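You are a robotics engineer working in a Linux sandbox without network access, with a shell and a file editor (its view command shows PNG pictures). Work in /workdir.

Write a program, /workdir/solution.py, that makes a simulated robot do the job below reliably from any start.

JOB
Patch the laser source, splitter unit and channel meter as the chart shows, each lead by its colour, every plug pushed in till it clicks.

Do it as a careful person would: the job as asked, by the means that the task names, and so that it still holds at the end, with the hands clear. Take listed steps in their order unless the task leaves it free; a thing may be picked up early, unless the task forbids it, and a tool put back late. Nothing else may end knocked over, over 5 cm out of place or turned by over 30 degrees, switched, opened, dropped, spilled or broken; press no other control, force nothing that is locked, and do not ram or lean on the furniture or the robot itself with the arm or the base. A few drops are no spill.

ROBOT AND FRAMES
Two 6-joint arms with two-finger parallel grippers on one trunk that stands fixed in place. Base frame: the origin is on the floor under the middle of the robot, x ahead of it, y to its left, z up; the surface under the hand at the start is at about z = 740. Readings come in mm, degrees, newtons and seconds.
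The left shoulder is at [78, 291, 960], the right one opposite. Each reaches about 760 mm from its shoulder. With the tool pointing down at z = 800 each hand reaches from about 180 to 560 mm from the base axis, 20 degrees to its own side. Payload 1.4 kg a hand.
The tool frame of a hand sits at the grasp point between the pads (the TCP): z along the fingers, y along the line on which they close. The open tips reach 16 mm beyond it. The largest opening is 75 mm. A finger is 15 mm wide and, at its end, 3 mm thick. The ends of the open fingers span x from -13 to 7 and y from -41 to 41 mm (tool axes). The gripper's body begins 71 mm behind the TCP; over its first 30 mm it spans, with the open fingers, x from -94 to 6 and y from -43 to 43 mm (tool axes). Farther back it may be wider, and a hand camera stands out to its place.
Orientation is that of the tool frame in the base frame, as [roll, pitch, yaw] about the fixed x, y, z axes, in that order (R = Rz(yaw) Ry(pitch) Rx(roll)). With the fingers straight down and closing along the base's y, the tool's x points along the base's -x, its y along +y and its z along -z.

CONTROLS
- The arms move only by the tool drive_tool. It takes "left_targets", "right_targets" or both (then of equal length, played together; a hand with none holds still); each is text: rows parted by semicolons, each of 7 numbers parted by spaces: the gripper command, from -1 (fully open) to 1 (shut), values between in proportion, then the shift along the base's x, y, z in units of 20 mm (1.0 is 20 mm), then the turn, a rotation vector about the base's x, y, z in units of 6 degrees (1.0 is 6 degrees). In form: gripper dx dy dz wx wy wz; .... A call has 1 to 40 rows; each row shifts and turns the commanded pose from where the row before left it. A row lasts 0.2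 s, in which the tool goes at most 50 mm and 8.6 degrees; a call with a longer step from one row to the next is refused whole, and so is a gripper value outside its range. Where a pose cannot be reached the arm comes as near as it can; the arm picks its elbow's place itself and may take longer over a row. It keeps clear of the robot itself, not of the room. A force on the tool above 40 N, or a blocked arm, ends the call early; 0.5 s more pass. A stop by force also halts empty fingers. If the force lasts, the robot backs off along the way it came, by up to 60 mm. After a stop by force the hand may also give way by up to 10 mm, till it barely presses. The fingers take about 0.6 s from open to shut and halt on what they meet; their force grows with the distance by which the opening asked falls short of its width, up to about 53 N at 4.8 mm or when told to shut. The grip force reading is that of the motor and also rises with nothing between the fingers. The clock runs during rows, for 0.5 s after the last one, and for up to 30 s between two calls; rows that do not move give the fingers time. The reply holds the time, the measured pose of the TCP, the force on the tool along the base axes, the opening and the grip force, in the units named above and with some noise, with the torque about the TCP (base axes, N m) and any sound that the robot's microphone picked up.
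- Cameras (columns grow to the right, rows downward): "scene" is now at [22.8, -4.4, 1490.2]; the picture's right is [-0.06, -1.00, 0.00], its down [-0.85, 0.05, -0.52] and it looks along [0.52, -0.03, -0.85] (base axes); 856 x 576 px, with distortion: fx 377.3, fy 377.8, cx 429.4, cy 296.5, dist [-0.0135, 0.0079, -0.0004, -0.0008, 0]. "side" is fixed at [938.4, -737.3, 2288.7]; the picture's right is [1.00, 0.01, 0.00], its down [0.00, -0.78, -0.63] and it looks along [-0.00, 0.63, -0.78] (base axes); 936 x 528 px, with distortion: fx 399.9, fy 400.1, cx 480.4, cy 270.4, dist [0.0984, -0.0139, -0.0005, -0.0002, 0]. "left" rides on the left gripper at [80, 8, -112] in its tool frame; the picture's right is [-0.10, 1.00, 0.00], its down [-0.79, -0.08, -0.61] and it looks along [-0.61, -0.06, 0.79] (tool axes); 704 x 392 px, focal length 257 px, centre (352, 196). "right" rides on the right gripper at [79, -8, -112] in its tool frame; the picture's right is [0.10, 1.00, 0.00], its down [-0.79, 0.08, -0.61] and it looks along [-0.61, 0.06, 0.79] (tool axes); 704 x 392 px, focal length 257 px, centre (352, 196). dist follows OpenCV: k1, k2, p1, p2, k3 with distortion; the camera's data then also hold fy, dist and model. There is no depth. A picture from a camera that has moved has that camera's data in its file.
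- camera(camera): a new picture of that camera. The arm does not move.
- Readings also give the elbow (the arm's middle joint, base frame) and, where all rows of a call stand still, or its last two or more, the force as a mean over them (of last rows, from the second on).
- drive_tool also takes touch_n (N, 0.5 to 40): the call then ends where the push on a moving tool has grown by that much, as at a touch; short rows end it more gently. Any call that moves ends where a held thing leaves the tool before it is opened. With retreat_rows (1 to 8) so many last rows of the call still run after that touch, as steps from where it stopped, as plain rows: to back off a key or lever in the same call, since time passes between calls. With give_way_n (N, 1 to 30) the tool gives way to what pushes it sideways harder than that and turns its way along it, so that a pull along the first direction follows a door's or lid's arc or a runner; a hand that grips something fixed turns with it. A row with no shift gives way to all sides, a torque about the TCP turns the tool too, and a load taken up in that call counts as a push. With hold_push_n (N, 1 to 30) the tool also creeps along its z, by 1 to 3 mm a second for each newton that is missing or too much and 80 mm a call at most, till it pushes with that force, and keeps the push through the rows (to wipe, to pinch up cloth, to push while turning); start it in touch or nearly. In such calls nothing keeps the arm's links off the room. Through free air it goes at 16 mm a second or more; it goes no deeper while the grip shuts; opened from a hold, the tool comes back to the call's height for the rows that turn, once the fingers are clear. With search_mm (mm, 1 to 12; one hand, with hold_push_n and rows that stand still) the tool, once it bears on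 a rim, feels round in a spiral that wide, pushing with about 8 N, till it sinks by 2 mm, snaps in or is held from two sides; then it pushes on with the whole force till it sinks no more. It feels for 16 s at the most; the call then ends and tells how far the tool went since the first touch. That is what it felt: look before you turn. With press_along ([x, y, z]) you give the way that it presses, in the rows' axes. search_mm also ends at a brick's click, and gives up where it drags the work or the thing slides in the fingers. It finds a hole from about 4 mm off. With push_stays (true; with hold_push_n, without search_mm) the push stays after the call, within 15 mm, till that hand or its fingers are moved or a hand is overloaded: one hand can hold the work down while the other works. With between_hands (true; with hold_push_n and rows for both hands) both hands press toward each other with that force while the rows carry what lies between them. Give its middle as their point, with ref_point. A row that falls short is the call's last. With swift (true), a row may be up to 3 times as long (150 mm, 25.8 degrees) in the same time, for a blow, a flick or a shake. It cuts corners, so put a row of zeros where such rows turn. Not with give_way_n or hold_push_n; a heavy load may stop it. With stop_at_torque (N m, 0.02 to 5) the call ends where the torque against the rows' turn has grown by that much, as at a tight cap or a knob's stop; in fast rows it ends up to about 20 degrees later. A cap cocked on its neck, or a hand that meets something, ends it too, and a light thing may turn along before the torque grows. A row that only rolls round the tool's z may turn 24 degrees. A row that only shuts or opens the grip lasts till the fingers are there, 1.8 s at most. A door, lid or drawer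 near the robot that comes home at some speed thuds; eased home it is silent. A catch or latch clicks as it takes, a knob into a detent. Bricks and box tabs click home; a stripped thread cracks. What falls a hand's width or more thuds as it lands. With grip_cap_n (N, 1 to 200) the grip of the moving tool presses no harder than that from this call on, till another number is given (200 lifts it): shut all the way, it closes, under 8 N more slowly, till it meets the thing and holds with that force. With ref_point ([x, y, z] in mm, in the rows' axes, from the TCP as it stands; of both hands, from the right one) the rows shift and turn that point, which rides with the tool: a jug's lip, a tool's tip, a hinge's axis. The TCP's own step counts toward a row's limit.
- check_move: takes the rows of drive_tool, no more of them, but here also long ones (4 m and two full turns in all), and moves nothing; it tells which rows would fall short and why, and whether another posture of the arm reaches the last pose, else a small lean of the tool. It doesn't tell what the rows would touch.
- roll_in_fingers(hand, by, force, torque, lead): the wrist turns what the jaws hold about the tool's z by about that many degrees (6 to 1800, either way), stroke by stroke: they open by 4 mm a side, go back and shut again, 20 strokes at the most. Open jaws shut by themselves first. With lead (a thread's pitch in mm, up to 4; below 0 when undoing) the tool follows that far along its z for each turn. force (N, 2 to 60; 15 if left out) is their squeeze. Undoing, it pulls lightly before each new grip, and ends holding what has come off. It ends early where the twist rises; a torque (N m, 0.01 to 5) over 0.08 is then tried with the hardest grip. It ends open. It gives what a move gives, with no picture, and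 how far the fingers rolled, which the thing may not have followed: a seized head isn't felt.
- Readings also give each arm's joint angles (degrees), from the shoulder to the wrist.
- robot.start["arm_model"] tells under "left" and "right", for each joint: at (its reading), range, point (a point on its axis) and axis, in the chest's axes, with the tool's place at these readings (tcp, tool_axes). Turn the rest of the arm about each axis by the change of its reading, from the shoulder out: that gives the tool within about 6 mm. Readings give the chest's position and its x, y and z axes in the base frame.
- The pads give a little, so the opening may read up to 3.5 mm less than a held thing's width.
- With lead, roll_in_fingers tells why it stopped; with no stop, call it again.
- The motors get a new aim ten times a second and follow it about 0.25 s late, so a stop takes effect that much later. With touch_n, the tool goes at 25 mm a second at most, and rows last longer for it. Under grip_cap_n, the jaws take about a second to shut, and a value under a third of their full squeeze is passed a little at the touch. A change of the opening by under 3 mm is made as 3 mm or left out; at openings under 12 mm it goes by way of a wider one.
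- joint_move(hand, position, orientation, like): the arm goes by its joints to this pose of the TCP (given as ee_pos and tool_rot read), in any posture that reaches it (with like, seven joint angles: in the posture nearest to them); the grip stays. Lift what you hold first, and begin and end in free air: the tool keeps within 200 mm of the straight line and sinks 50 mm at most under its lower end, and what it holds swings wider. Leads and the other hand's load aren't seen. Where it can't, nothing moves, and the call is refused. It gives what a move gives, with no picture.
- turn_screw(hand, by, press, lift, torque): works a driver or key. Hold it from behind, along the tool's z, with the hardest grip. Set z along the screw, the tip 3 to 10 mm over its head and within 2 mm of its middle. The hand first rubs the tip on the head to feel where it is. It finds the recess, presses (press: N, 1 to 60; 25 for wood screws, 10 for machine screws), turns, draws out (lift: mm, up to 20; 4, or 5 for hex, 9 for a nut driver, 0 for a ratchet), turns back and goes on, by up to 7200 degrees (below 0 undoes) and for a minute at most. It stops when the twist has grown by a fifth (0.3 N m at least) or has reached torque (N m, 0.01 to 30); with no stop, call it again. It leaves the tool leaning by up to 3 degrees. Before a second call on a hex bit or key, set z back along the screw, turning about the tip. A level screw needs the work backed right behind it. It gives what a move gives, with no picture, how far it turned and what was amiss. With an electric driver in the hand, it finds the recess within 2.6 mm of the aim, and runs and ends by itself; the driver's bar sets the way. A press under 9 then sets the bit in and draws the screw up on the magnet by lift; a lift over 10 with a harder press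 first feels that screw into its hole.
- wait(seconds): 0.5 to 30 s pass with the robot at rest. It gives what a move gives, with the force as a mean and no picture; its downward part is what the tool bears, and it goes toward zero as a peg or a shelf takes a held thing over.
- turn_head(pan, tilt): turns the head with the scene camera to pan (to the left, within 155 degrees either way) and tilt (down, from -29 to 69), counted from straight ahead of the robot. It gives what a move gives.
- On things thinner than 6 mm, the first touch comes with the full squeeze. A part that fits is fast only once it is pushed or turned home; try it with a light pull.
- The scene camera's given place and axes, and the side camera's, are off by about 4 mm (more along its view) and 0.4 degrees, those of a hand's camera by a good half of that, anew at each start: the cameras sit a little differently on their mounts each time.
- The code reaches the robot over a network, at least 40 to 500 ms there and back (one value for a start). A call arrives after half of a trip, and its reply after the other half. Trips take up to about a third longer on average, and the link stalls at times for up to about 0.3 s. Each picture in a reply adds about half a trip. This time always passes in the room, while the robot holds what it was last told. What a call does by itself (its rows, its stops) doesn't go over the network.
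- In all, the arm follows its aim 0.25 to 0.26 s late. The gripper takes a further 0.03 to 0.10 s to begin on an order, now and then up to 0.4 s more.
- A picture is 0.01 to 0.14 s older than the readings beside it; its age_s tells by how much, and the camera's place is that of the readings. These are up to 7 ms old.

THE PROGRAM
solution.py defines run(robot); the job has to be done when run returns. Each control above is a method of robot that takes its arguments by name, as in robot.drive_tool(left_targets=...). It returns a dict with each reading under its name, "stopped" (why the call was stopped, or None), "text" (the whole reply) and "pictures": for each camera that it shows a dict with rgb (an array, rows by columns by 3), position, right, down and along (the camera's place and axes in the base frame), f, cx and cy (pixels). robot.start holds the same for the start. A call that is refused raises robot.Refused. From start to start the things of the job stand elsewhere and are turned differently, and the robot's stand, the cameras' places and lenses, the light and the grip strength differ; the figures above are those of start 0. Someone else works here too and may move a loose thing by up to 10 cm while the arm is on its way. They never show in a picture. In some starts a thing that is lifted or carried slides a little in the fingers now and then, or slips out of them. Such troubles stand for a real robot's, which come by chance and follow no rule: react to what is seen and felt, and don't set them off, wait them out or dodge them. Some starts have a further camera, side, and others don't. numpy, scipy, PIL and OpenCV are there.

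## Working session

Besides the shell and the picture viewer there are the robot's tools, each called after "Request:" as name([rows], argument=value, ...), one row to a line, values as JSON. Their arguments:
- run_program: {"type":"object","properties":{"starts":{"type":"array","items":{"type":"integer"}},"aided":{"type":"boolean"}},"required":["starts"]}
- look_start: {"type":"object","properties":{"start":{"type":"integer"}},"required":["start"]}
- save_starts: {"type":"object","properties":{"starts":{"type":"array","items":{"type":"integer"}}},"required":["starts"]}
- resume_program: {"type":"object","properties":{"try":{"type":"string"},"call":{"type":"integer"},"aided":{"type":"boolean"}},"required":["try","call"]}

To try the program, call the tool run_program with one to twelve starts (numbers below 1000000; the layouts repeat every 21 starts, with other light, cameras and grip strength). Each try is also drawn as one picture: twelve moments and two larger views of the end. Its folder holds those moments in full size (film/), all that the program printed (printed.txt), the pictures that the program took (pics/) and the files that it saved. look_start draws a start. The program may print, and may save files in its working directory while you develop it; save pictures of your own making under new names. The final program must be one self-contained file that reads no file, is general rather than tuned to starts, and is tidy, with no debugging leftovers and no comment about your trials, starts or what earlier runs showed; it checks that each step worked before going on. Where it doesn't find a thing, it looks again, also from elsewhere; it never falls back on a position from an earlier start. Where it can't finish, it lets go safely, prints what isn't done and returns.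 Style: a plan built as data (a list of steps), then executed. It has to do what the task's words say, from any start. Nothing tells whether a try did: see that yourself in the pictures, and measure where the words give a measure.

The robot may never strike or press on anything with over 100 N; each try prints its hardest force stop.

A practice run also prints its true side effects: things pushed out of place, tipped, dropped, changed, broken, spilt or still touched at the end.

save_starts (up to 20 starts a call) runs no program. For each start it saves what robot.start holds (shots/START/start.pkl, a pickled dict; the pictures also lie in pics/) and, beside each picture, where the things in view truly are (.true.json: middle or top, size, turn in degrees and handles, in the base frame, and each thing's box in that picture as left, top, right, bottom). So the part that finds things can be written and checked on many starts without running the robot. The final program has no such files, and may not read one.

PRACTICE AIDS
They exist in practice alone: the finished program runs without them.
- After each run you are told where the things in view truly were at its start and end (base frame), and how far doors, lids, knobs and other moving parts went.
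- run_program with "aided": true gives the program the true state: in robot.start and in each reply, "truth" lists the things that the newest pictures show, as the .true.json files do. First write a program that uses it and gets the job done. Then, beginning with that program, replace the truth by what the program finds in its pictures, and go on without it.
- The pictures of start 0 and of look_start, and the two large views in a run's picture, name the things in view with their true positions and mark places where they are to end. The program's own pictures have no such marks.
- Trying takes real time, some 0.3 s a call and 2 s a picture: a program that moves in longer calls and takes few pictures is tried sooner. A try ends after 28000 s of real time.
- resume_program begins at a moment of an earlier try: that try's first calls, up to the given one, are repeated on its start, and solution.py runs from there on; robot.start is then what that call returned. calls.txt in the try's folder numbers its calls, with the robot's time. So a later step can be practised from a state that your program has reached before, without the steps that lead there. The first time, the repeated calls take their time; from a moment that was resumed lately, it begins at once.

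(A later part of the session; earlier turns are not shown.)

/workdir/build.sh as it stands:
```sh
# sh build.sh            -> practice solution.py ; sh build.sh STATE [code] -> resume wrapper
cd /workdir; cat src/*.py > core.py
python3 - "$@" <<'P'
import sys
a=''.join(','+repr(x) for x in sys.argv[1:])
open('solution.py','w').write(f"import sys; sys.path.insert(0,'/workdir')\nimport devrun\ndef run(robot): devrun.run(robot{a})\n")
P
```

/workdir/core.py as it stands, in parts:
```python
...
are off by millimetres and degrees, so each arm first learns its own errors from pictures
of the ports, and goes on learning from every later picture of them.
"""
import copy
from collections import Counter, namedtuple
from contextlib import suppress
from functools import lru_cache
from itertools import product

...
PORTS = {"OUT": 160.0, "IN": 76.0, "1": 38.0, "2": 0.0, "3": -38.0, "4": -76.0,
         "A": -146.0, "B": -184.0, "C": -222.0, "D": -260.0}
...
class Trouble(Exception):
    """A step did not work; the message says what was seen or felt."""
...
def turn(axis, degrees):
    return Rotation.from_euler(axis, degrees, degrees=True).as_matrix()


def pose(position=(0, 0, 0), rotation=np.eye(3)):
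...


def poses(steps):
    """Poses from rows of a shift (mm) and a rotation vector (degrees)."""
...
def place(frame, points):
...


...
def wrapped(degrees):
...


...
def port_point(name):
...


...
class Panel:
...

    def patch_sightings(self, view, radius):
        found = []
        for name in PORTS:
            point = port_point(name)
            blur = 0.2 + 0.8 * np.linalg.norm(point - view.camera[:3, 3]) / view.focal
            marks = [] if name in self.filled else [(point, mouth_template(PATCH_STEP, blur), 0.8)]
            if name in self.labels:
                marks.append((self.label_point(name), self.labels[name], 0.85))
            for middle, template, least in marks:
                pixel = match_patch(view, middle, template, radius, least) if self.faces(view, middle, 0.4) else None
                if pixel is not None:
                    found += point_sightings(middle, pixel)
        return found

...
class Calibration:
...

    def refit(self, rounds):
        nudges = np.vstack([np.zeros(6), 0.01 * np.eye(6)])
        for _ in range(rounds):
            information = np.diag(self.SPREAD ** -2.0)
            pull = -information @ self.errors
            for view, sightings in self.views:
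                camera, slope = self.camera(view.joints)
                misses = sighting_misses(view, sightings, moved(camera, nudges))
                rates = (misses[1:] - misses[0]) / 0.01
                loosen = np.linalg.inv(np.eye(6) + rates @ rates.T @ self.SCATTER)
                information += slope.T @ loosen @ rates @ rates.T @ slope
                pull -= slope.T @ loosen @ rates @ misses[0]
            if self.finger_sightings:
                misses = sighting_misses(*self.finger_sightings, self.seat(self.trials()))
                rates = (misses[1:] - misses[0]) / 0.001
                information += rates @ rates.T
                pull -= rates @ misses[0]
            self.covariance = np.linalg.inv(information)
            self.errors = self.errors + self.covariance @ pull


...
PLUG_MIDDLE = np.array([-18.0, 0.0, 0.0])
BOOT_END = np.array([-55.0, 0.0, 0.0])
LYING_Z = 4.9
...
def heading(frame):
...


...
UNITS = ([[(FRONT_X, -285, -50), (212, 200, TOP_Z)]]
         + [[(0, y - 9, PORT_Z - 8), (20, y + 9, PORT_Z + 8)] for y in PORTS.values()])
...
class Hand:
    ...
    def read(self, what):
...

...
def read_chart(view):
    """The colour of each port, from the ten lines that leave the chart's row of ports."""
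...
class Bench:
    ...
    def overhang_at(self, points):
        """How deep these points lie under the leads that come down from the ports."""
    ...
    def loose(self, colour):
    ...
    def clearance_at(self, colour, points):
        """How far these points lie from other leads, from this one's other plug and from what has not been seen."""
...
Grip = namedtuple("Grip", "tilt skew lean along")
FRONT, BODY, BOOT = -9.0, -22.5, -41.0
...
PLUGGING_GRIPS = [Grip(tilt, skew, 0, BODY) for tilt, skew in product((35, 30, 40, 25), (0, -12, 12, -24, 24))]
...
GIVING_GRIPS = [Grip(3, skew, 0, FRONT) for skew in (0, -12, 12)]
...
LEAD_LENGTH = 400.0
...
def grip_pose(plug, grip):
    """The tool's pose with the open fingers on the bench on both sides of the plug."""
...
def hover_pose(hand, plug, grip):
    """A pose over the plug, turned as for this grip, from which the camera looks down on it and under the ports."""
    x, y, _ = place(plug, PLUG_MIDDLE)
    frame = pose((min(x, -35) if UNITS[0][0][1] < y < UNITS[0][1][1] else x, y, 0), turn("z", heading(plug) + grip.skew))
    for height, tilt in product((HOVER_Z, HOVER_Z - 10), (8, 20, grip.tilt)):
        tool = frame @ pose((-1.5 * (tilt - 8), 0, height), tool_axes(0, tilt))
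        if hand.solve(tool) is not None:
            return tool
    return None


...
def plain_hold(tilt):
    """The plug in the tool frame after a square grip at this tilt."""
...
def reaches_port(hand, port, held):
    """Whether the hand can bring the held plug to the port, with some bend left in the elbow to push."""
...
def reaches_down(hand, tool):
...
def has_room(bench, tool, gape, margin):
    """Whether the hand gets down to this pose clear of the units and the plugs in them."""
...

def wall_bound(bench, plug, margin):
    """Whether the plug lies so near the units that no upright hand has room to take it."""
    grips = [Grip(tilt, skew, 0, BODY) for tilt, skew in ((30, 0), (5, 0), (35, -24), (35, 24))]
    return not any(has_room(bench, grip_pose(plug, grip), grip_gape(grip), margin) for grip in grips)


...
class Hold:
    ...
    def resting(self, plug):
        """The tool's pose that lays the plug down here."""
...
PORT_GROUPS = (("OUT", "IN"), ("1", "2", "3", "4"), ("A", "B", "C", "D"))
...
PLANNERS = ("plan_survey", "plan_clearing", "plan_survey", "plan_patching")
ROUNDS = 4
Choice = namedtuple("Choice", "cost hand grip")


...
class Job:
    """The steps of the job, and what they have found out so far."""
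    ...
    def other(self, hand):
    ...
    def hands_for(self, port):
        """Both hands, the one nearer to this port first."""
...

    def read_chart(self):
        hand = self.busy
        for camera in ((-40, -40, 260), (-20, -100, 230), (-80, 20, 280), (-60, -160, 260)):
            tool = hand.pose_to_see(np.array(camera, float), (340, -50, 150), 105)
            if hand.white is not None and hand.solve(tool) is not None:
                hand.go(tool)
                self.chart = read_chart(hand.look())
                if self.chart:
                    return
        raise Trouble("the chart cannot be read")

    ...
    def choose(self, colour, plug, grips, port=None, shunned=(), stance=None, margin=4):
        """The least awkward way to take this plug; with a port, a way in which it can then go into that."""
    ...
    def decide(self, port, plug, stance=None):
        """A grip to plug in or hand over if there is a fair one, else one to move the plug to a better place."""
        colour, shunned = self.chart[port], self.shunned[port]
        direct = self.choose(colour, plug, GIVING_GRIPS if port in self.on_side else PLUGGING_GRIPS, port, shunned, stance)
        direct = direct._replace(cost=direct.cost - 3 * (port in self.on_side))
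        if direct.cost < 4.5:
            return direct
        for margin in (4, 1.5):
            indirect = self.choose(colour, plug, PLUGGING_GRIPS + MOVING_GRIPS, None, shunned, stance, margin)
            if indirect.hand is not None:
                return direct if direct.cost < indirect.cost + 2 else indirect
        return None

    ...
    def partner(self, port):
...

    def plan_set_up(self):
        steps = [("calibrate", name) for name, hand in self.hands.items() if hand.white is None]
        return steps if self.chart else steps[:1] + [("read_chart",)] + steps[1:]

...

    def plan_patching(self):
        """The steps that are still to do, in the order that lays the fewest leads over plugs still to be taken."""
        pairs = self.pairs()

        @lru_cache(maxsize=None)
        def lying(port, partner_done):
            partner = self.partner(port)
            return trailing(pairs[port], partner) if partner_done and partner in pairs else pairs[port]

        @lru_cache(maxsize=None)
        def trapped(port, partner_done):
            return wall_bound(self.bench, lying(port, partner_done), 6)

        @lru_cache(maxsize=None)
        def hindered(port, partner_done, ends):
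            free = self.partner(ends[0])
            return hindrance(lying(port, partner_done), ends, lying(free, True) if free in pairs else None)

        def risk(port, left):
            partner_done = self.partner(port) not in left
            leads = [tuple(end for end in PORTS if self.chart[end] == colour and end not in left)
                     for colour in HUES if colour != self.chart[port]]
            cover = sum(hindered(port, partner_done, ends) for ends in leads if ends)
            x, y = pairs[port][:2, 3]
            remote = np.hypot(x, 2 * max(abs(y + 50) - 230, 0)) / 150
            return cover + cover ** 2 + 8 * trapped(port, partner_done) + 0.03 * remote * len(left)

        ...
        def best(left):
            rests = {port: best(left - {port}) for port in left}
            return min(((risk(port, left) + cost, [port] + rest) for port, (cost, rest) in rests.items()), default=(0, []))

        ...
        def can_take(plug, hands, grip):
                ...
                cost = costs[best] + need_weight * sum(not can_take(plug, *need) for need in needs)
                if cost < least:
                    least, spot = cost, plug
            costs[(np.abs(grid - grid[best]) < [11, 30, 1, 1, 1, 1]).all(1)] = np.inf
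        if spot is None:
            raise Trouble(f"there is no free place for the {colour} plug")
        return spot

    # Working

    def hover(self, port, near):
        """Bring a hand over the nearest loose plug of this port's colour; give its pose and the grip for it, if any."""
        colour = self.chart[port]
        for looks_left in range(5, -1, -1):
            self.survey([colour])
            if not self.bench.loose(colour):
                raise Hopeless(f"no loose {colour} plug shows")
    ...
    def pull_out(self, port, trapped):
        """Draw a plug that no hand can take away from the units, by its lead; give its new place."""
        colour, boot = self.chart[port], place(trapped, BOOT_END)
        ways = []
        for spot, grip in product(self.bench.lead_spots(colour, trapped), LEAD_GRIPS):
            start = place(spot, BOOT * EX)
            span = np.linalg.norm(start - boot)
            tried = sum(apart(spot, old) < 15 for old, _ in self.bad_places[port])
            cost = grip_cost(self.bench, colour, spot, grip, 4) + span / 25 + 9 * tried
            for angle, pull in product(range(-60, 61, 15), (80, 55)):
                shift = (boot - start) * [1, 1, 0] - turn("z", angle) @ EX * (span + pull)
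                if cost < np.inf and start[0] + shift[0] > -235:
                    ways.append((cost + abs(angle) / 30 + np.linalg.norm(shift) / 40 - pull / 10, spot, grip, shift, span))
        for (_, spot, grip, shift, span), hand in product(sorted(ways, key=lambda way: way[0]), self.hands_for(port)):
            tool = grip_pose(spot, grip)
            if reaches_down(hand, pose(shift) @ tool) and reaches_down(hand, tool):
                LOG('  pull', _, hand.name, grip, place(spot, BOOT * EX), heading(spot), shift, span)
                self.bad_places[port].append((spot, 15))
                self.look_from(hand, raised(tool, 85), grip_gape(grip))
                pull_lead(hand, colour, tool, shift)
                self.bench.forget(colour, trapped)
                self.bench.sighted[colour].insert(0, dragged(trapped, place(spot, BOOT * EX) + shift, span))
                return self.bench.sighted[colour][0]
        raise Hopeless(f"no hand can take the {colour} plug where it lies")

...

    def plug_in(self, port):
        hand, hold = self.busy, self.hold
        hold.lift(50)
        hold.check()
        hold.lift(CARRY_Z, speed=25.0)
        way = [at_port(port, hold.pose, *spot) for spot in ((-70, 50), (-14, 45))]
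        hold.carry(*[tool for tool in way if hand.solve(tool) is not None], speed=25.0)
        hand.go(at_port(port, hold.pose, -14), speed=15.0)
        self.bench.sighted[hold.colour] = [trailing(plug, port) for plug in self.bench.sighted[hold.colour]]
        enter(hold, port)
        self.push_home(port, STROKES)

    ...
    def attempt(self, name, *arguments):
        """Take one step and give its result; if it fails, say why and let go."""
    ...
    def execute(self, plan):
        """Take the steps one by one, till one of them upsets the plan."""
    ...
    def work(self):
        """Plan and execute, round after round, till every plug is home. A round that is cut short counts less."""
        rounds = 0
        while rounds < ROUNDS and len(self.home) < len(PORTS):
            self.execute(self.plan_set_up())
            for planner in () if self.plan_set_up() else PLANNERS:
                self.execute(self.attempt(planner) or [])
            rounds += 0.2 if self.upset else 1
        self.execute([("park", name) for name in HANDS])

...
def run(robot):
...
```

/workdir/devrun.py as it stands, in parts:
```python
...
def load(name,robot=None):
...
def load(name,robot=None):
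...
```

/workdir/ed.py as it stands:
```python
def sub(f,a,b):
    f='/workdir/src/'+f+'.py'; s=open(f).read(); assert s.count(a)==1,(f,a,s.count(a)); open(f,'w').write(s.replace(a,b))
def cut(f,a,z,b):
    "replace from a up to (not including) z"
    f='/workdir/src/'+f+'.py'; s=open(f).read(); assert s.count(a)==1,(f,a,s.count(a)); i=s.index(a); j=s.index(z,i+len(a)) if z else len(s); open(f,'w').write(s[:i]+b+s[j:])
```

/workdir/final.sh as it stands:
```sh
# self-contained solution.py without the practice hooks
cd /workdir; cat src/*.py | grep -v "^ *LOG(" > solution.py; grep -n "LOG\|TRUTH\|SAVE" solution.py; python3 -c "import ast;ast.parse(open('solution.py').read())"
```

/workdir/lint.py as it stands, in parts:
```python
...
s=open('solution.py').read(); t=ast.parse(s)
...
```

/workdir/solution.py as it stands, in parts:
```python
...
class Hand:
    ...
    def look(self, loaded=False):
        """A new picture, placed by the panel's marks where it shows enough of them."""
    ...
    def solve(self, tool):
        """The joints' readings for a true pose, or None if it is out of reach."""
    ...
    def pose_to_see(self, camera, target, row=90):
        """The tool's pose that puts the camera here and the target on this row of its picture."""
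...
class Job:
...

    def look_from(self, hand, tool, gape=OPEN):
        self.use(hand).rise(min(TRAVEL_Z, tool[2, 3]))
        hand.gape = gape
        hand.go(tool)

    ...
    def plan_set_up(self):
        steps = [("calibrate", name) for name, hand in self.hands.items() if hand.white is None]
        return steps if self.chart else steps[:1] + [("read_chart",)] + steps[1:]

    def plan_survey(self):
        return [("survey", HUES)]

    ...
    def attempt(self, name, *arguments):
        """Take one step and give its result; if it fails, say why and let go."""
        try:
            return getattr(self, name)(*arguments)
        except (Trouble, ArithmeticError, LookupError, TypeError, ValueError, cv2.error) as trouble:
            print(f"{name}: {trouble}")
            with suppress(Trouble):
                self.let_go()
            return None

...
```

```bash
cd /workdir && cp -r src src_bak7 && python3 - <<'E'
from ed import *
sub('a_geometry','''of the ports, and goes on learning from every later picture of them.
"""''','''of the ports, and goes on learning from every later picture of them.

The job is a list of steps, made by the plan_ methods of Job and run by Job.execute: read the
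chart, find the plugs, then for each port take a plug of its colour, bring it into the mouth
and push till the latch clicks. At the end every port is looked at, and what is amiss is
planned anew.
"""''')
sub('e_grip','''    frame = pose((min(x, -35) if UNITS[0][0][1] < y < UNITS[0][1][1] else x, y, 0), turn("z", heading(plug) + grip.skew))
''','''    (_, right, _), (_, left, _) = UNITS[0]
    frame = pose((min(x, -35) if right < y < left else x, y, 0), turn("z", heading(plug) + grip.skew))
''')
sub('g_job','''        direct = self.choose(colour, plug, GIVING_GRIPS if port in self.on_side else PLUGGING_GRIPS, port, shunned, stance)
''','''        grips = GIVING_GRIPS if port in self.on_side else PLUGGING_GRIPS
        direct = self.choose(colour, plug, grips, port, shunned, stance)
''')
sub('g_job','''    def plan_patching(self):
        """The steps that are still to do, in the order that lays the fewest leads over plugs still to be taken."""
        pairs = self.pairs()
''','''    def plan_patching(self):
        """The steps that fill the empty ports and press every plug home, and the look at all ports after them."""
        steps = [("press", port) for port in self.panel.filled if port not in self.home]
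        for port, near in self.patching_order():
            steps += [("patch", port, near), ("press", port), ("watch", port)]
        return steps + [("inspect", ports) for ports in PORT_GROUPS]

    def patching_order(self):
        """Each empty port with where its plug will lie, in the order that lays the fewest leads over loose plugs."""
        pairs = self.pairs()
''')
cut('g_job','''            rests = {port: best(left - {port}) for port in left}''','''    # Working''','''            ways = [(port, *best(left - {port})) for port in left]
            return min(((risk(port, left) + cost, [port] + rest) for port, cost, rest in ways), default=(0, []))

        order = best(frozenset(pairs))[1]
        return [(port, lying(port, self.partner(port) not in order[count:])) for count, port in enumerate(order)]

    def laid_straight(self, port):
        """Whether to stretch out this plug's lead: a loop can tip the plug on edge each time it is laid down."""
        return len(self.bad_places[port]) % 4 == 3

    def spot_costs(self, port, near, grid):
        """How ill each of these places suits the held plug: by clutter, failures there, the way and the lead."""
        colour, plugs = self.hold.colour, poses(grid) @ pose(-PLUG_MIDDLE)
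        along = (plugs @ np.array([(x, 0, 0, 1) for x in (-3, -22, -40, -60, -90)]).T)[:, :3].swapaxes(1, 2)
        clutter = (np.maximum([10, 20, 10, 5, 0] - self.bench.clearance_at(colour, along), 0).sum(1)
                   + self.bench.overhang_at(along) @ [0.2, 0.5, 0.3, 0.3, 0.3])
        again = sum(np.maximum(1 - np.linalg.norm(along[:, 1] - place(old, PLUG_MIDDLE), axis=1) / radius, 0)
                    for old, radius in self.bad_places[port])
        shift = along[:, 3, :2] - place(near, BOOT_END)[:2]
        way = (np.linalg.norm(shift, axis=1) / 80 + np.maximum(-shift @ near[:2, 0], 0) / 60
               + np.abs(wrapped(grid[:, 5] - heading(near))) / 45 + np.maximum(grid[:, 0] + 75, 0) / 40)
        anchors = [port_point(name) + BOOT_END for name, other in self.panel.filled.items() if other == colour]
        ends = anchors + [place(plug, BOOT_END) for plug in self.bench.loose(colour)] + [place(near, BOOT_END)]
        lead = along[:, 3] - ends[0]
        stretch = np.maximum(np.linalg.norm(lead, axis=1) - LEAD_LENGTH + 30 * len(anchors), 0)
        loop = np.maximum(280 - np.sum(lead * plugs[:, :3, 0], axis=1), 0)
        loop_weight = 5 if self.laid_straight(port) else np.clip(len(self.bad_places[port]) - 1, 0, 2)
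        return clutter / 3 + 3 * again + way + stretch / (1 if anchors else 20) + loop_weight * loop / 120

    def free_spot(self, port, near):
        """A bare place near here for the held plug, best one from which it can be taken straight to its port."""
        hold = self.hold
        grid = np.array([(x, y, LYING_Z, 0, 0, heading(near) + yaw) for x, y, yaw in product(
            range(-204, -43, 10), range(-460, 350, 14), (0, -20, 20, -45, 45, -75, 75))])
        costs = self.spot_costs(port, near, grid)
        pluggers = [hand for hand in self.hands.values() if reaches_port(hand, port, plain_hold(30))]
        needs = [(pluggers, Grip(30, 0, 0, BODY))]
        if port in self.on_side:
            needs.append(([self.other(hand) for hand in pluggers], GIVING_GRIPS[0]))
        least, spot = np.inf, None
        while costs.min() < least:
            best = np.argmin(costs)
            plug = poses(grid[best]) @ pose(-PLUG_MIDDLE)
            tool = hold.resting(plug)
            if has_room(self.bench, tool, 20, 8) and reaches_down(hold.hand, tool):
                unmet = sum(not can_take(self.bench, plug, *need) for need in needs)
                cost = costs[best] + unmet * (2 if self.laid_straight(port) else 30)
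                if cost < least:
                    least, spot = cost, plug
            costs[(np.abs(grid - grid[best]) < [11, 30, 1, 1, 1, 1]).all(1)] = np.inf
        if spot is None:
            raise Trouble(f"there is no free place for the {hold.colour} plug")
        return spot

''')
sub('e_grip','''def wall_bound(bench, plug, margin):''','''def can_take(bench, plug, hands, grip):
    """Whether one of these hands gets this grip on the plug, even if that lies a little askew."""
    tools = [grip_pose(plug, grip._replace(skew=skew)) for skew in (-9, 9)]
    return (all(has_room(bench, tool, 20, 8) for tool in tools)
            and any(all(reaches_down(hand, tool) for tool in tools) for hand in hands))


def wall_bound(bench, plug, margin):''')
sub('g_job','''                    ways.append((cost + abs(angle) / 30 + np.linalg.norm(shift) / 40 - pull / 10, spot, grip, shift, span))
        for (_, spot, grip, shift, span), hand in product(sorted(ways, key=lambda way: way[0]), self.hands_for(port)):
''','''                    effort = abs(angle) / 30 + np.linalg.norm(shift) / 40 - pull / 10
                    ways.append((cost + effort, spot, grip, shift, span))
        for (_, spot, grip, shift, span), hand in product(sorted(ways, key=lambda way: way[0]), self.hands_for(port)):
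''')
cut('g_job','''        """Plan and execute, round after round''','''        self.execute([("park", name)''','''        """Plan and execute, round after round, till every plug is home or some rounds have brought no gain."""
        idle = most = 0
        while idle < IDLE_ROUNDS and len(self.home) < len(PORTS):
            self.execute(self.plan_set_up())
            for planner in () if self.plan_set_up() else PLANNERS:
                self.execute(self.attempt(planner) or [])
            idle = 0 if len(self.home) > most else idle + (0.2 if self.upset else 1)
            most = max(most, len(self.home))
''')
sub('g_job','\nROUNDS = 4\n','\nIDLE_ROUNDS = 4\n')
sub('g_job','''    def read_chart(self):
''','''    def read_chart(self):
        """Look at the chart, from one place after another, till it can be read."""
''')
sub('g_job','''    def plug_in(self, port):
''','''    def plug_in(self, port):
        """Carry the held plug to its port, bring it into the mouth and push it home."""
''')
sub('g_job','''    def plan_set_up(self):
''','''    def plan_set_up(self):
        """What is still to do of learning both arms' errors and reading the chart."""
''')
sub('g_job','''        def risk(port, left):
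''','''        def risk(port, left):
            """How hard this port's plug is to take when only these ports are left to do."""
''')
sub('b_panel','''    def refit(self, rounds):
''','''    def refit(self, rounds):
        """Fit the unknowns to all the views so far, by least squares."""
''')
sub('b_panel','''    def patch_sightings(self, view, radius):
''','''    def patch_sightings(self, view, radius):
        """Sightings of the mouths and labels within so many millimetres of where they should be."""
''')
E
sh final.sh; python3 lint.py | head -8
cat > t_same.py <<'E'
# old and new free_spot / plan on saved states
import sys,glob,importlib,types,pickle,zlib,numpy as np
import devrun,core
old=types.ModuleType('old'); exec(open('runs/057_start60/core_used.py').read(),vars(old)); old.LOG=core.LOG=lambda *a:None
n=0
for f in sorted(glob.glob('runs/057_start60/st_*.pkl')+glob.glob('runs/056_start55/st_*.pkl')):
    job=devrun.load(f)
    if job.hold is not None:
        port=[p for p in job.chart if job.chart[p]==job.hold.colour and p not in job.panel.filled][0]
        here=job.busy.tool()@job.hold.pose
        a=job.free_spot(port,here); b=old.Job.free_spot(job,port,here); print('S',len(job.bad_places[port]),np.abs(a-b).max().round(3),end='; ')
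    elif n%6==0:
        a=job.plan_patching(); b=old.Job.plan_patching(job); print('P',[s[:2] for s in a]==[s[:2] for s in b] and all(np.allclose(s[2],t[2]) for s,t in zip(a,b) if len(s)>2),end='; ')
    n+=1
E
sh build.sh; time python3 t_same.py
```

```text
once: []
long patching_order 34
nodoc: ['__init__', 'forward', '__init__', '__init__', 'call', '__init__', '__init__', 'report']
['# The units: the ports along their row, and where the faces lie.', '# Straight edges: a point, the way along, the way across, and whether it gets brighter across.', 'MARGINS = np.array([[6, 6, 40, 6, 6, 6], [6] * 6])  # the readings are poor with a nearly straight elbow', "# The plug's frame: the origin in the middle of the nose's end, x forward, z up as it lies.", 'STIFFNESS = np.radians([80.0, 80.0, 80.0, 10.0, 10.0, 10.0])  # N m for a degree of each joint', '# The front edge of the plate that carries the arms (x, lowest z, highest z; base frame), and the hand as balls.', "# Places of the TCP (y toward the arm's own side, from the middle of its stretch), yaw and tilt.", "# The hand's tilt along the plug, its turn off the plug's heading (the pads turn the plug as they shut),", '# its lean to the side, and the place along the plug.', '# A plug on its narrow side is taken by its front, which leaves room for the other hand behind.', 'LEAD_SPAN = 385.0  # seen from above, with one end in a port', '# A lead that hangs above the plug shows, and so is mapped, farther ahead than it is.', 'HELD_SEEMING = pose(0.55 * EZ, turn("y", -2))  # the ribs on a held plug\'s rear make it show this far off', "FLAT_WIDTHS = (9.6, 10.8)  # as the opening reads across a plug's wide way", 'with suppress(Trouble):  # on the rim the arm may count as blocked', 'with suppress(Trouble):  # at the top of a firm stroke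 the arm may count as blocked', "# Places of the TCP for a look at the bench (y toward the arm's own side), and the hand's yaw that way.", '# Looking', '# Planning', '# Working', '# Fingertips that shut on the bench would pinch a lead beside the plug and take it along.', '# A wide grip has either a lead between the pads as well, or the plug by two edges.']
P True; S 1 0.0; S 0 0.0; S 7 0.0; P True; S 0 0.0; S 0 0.0; S 1 0.0; P True; S 2 0.0; S 2 0.0; S 1 0.0; P True; S 2 0.0; S 3 0.0; P True; S 2 0.0; S 0 0.0; S 3 0.0; P True; S 4 0.0; S 6 0.0; P True; S 0 0.0; S 1 0.0; S 0 0.0; P True; S 1 0.0; S 2 0.0; P True; S 1 0.0; S 1 0.0; S 0 0.0; P True; S 2 0.0; S 3 0.0; S 4 0.0; P True; S 1 0.0; S 2 0.0; S 3 0.0; P True; S 4 0.0; S 1 0.0; P True; S 0 0.0; S 1 0.0; S 2 0.0; P True; S 3 0.0; S 4 0.0; P True; S 5 0.0; S 0 0.0; S 1 0.0; S 1 0.0; S 1 0.0; 
real	1m26.720s
user	1m26.530s
sys	0m0.220s
```

```bash
cd /workdir && sh final.sh && cat > t_fake.py <<'E'
import pickle,numpy as np,solution,sys,collections
start=pickle.load(open('shots/3/start.pkl','rb'))
class R:
    class Refused(Exception): pass
    def __init__(s,mode): s.start=start; s.n=collections.Counter(); s.mode=mode
    def reply(s,k):
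        s.n[k]+=1
        if s.mode=='refuse': raise s.Refused('no')
        return dict({k:v for k,v in start.items() if k!='pictures'},stopped='blocked' if s.mode=='blocked' else None,text='',pictures={})
    def drive_tool(s,**a): return s.reply('drive')
    def joint_move(s,**a): return s.reply('jm')
    def camera(s,camera):
        s.n['cam']+=1; p=dict(start['pictures'][camera]); p['rgb']=np.full_like(p['rgb'],90); return dict(pictures={camera:p},text='',stopped=None)
for m in ('blank','refuse','blocked'):
    r=R(m); print('---',m); solution.run(r); print(r.n)
E
python3 t_fake.py 2>&1 | uniq -c | cut -c1-150
```

```text
      1 --- blank
      1 calibrate: the left camera does not find the row of ports
      1 read_chart: the chart cannot be read
      1 calibrate: the right camera does not find the row of ports
      1 calibrate: the left camera does not find the row of ports
      1 read_chart: the chart cannot be read
      1 calibrate: the right camera does not find the row of ports
      1 calibrate: the left camera does not find the row of ports
      1 read_chart: the chart cannot be read
      1 calibrate: the right camera does not find the row of ports
      1 calibrate: the left camera does not find the row of ports
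      1 read_chart: the chart cannot be read
      1 calibrate: the right camera does not find the row of ports
      1 Not done: no plug is in OUT, IN, 1, 2, 3, 4, A, B, C, D.
      1 Counter({'drive': 49, 'cam': 40})
      1 --- refuse
      1 calibrate: drive_tool was refused (no)
      1 Traceback (most recent call last):
      1   File "/workdir/t_fake.py", line 15, in <module>
      1     r=R(m); print('---',m); solution.run(r); print(r.n)
      1                             ~~~~~~~~~~~~^^^
      1   File "/workdir/solution.py", line 2298, in run
      1     job.work()
      1     ~~~~~~~~^^
      1   File "/workdir/solution.py", line 2279, in work
      1     self.execute(self.plan_set_up())
      1     ~~~~~~~~~~~~^^^^^^^^^^^^^^^^^^^^
      1   File "/workdir/solution.py", line 2271, in execute
      1     self.attempt(*step)
      1     ~~~~~~~~~~~~^^^^^^^
      1   File "/workdir/solution.py", line 2260, in attempt
      1     return getattr(self, name)(*arguments)
      1            ~~~~~~~~~~~~~~~~~~~^^^^^^^^^^^^
      1   File "/workdir/solution.py", line 1763, in read_chart
      1     tool = hand.pose_to_see(np.array(camera, float), (340, -50, 150), 105)
      1            ^^^^^^^^^^^^^^^^
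      1 AttributeError: 'NoneType' object has no attribute 'pose_to_see'
```

```bash
cd /workdir && python3 - <<'E'
from ed import *
cut('g_job','    def read_chart(self):','    def look_from(','''    def read_chart(self, name):
        """Look at the chart, from one place after another, till it can be read."""
        hand = self.hands[name]
        if self.chart or hand.white is None:
            return
        for camera in ((-40, -40, 260), (-20, -100, 230), (-80, 20, 280), (-60, -160, 260)):
            tool = hand.pose_to_see(np.array(camera, float), (340, -50, 150), 105)
            if hand.solve(tool) is not None:
                self.look_from(hand, tool)
                self.chart = read_chart(hand.look())
                if self.chart:
                    return
        raise Trouble(f"the {name} camera does not show the chart clearly")

''')
cut('g_job','''        steps = [("calibrate", name) for name''','    def plan_survey(','''        steps = []
        for name, hand in self.hands.items():
            if hand.white is None:
                steps.append(("calibrate", name))
            if not self.chart:
                steps.append(("read_chart", name))
        return steps

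''')
sub('g_job','except (Trouble, ArithmeticError, LookupError,','except (Trouble, ArithmeticError, AttributeError, LookupError,')
E
sh final.sh; python3 t_fake.py 2>&1 | sort | uniq -c | cut -c1-150; python3 lint.py | head -4;  sed -n '/^def find_panel/,/^def learn_f/p' solution.py | head -5
```

```text
      1 --- blank
      1 --- blocked
      1 --- refuse
      1 Counter({'drive': 10, 'jm': 9})
      1 Counter({'drive': 10})
      1 Counter({'drive': 49, 'cam': 40})
      3 Not done: no plug is in OUT, IN, 1, 2, 3, 4, A, B, C, D.
      8 calibrate: drive_tool was refused (no)
      4 calibrate: the left arm stopped: blocked
      4 calibrate: the left camera does not find the row of ports
      4 calibrate: the right arm stopped: blocked
      4 calibrate: the right camera does not find the row of ports
      2 park: drive_tool was refused (no)
      1 park: the left arm stopped: blocked
      1 park: the right arm stopped: blocked
once: []
long patching_order 34
nodoc: ['__init__', 'forward', '__init__', '__init__', 'call', '__init__', '__init__', 'report']
['# The units: the ports along their row, and where the faces lie.', '# Straight edges: a point, the way along, the way across, and whether it gets brighter across.', 'MARGINS = np.array([[6, 6, 40, 6, 6, 6], [6] * 6])  # the readings are poor with a nearly straight elbow', "# The plug's frame: the origin in the middle of the nose's end, x forward, z up as it lies.", 'STIFFNESS = np.radians([80.0, 80.0, 80.0, 10.0, 10.0, 10.0])  # N m for a degree of each joint', '# The front edge of the plate that carries the arms (x, lowest z, highest z; base frame), and the hand as balls.', "# Places of the TCP (y toward the arm's own side, from the middle of its stretch), yaw and tilt.", "# The hand's tilt along the plug,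 its turn off the plug's heading (the pads turn the plug as they shut),", '# its lean to the side, and the place along the plug.', '# A plug on its narrow side is taken by its front, which leaves room for the other hand behind.', 'LEAD_SPAN = 385.0  # seen from above, with one end in a port', '# A lead that hangs above the plug shows, and so is mapped, farther ahead than it is.', 'HELD_SEEMING = pose(0.55 * EZ, turn("y", -2))  # the ribs on a held plug\'s rear make it show this far off', "FLAT_WIDTHS = (9.6, 10.8)  # as the opening reads across a plug's wide way", 'with suppress(Trouble):  # on the rim the arm may count as blocked', 'with suppress(Trouble):  # at the top of a firm stroke the arm may count as blocked', "# Places of the TCP for a look at the bench (y toward the arm's own side), and the hand's yaw that way.", '# Looking', '# Planning', '# Working', '# Fingertips that shut on the bench would pinch a lead beside the plug and take it along.', '# A wide grip has either a lead between the pads as well, or the plug by two edges.']
def find_panel(hand, guess):
    """Look along the bench until the row of ports shows, and take a first fix from it."""
    for x, y, z in ((-160, 60, 170), (-160, 180, 170), (-160, -60, 170), (-120, 120, 150), (-200, 0, 200)):
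        hand.calibration = Calibration(hand.chain, hand.mount, guess)
        tool = pose((x, hand.side * y - 0.5 * guess[1], z), tool_axes(0, 38))
```

```bash
cd /workdir && sh final.sh && cp solution.py sol_058.py && rm -rf src_bak8 && cp -r src src_bak8
```

```text
(no output)
```

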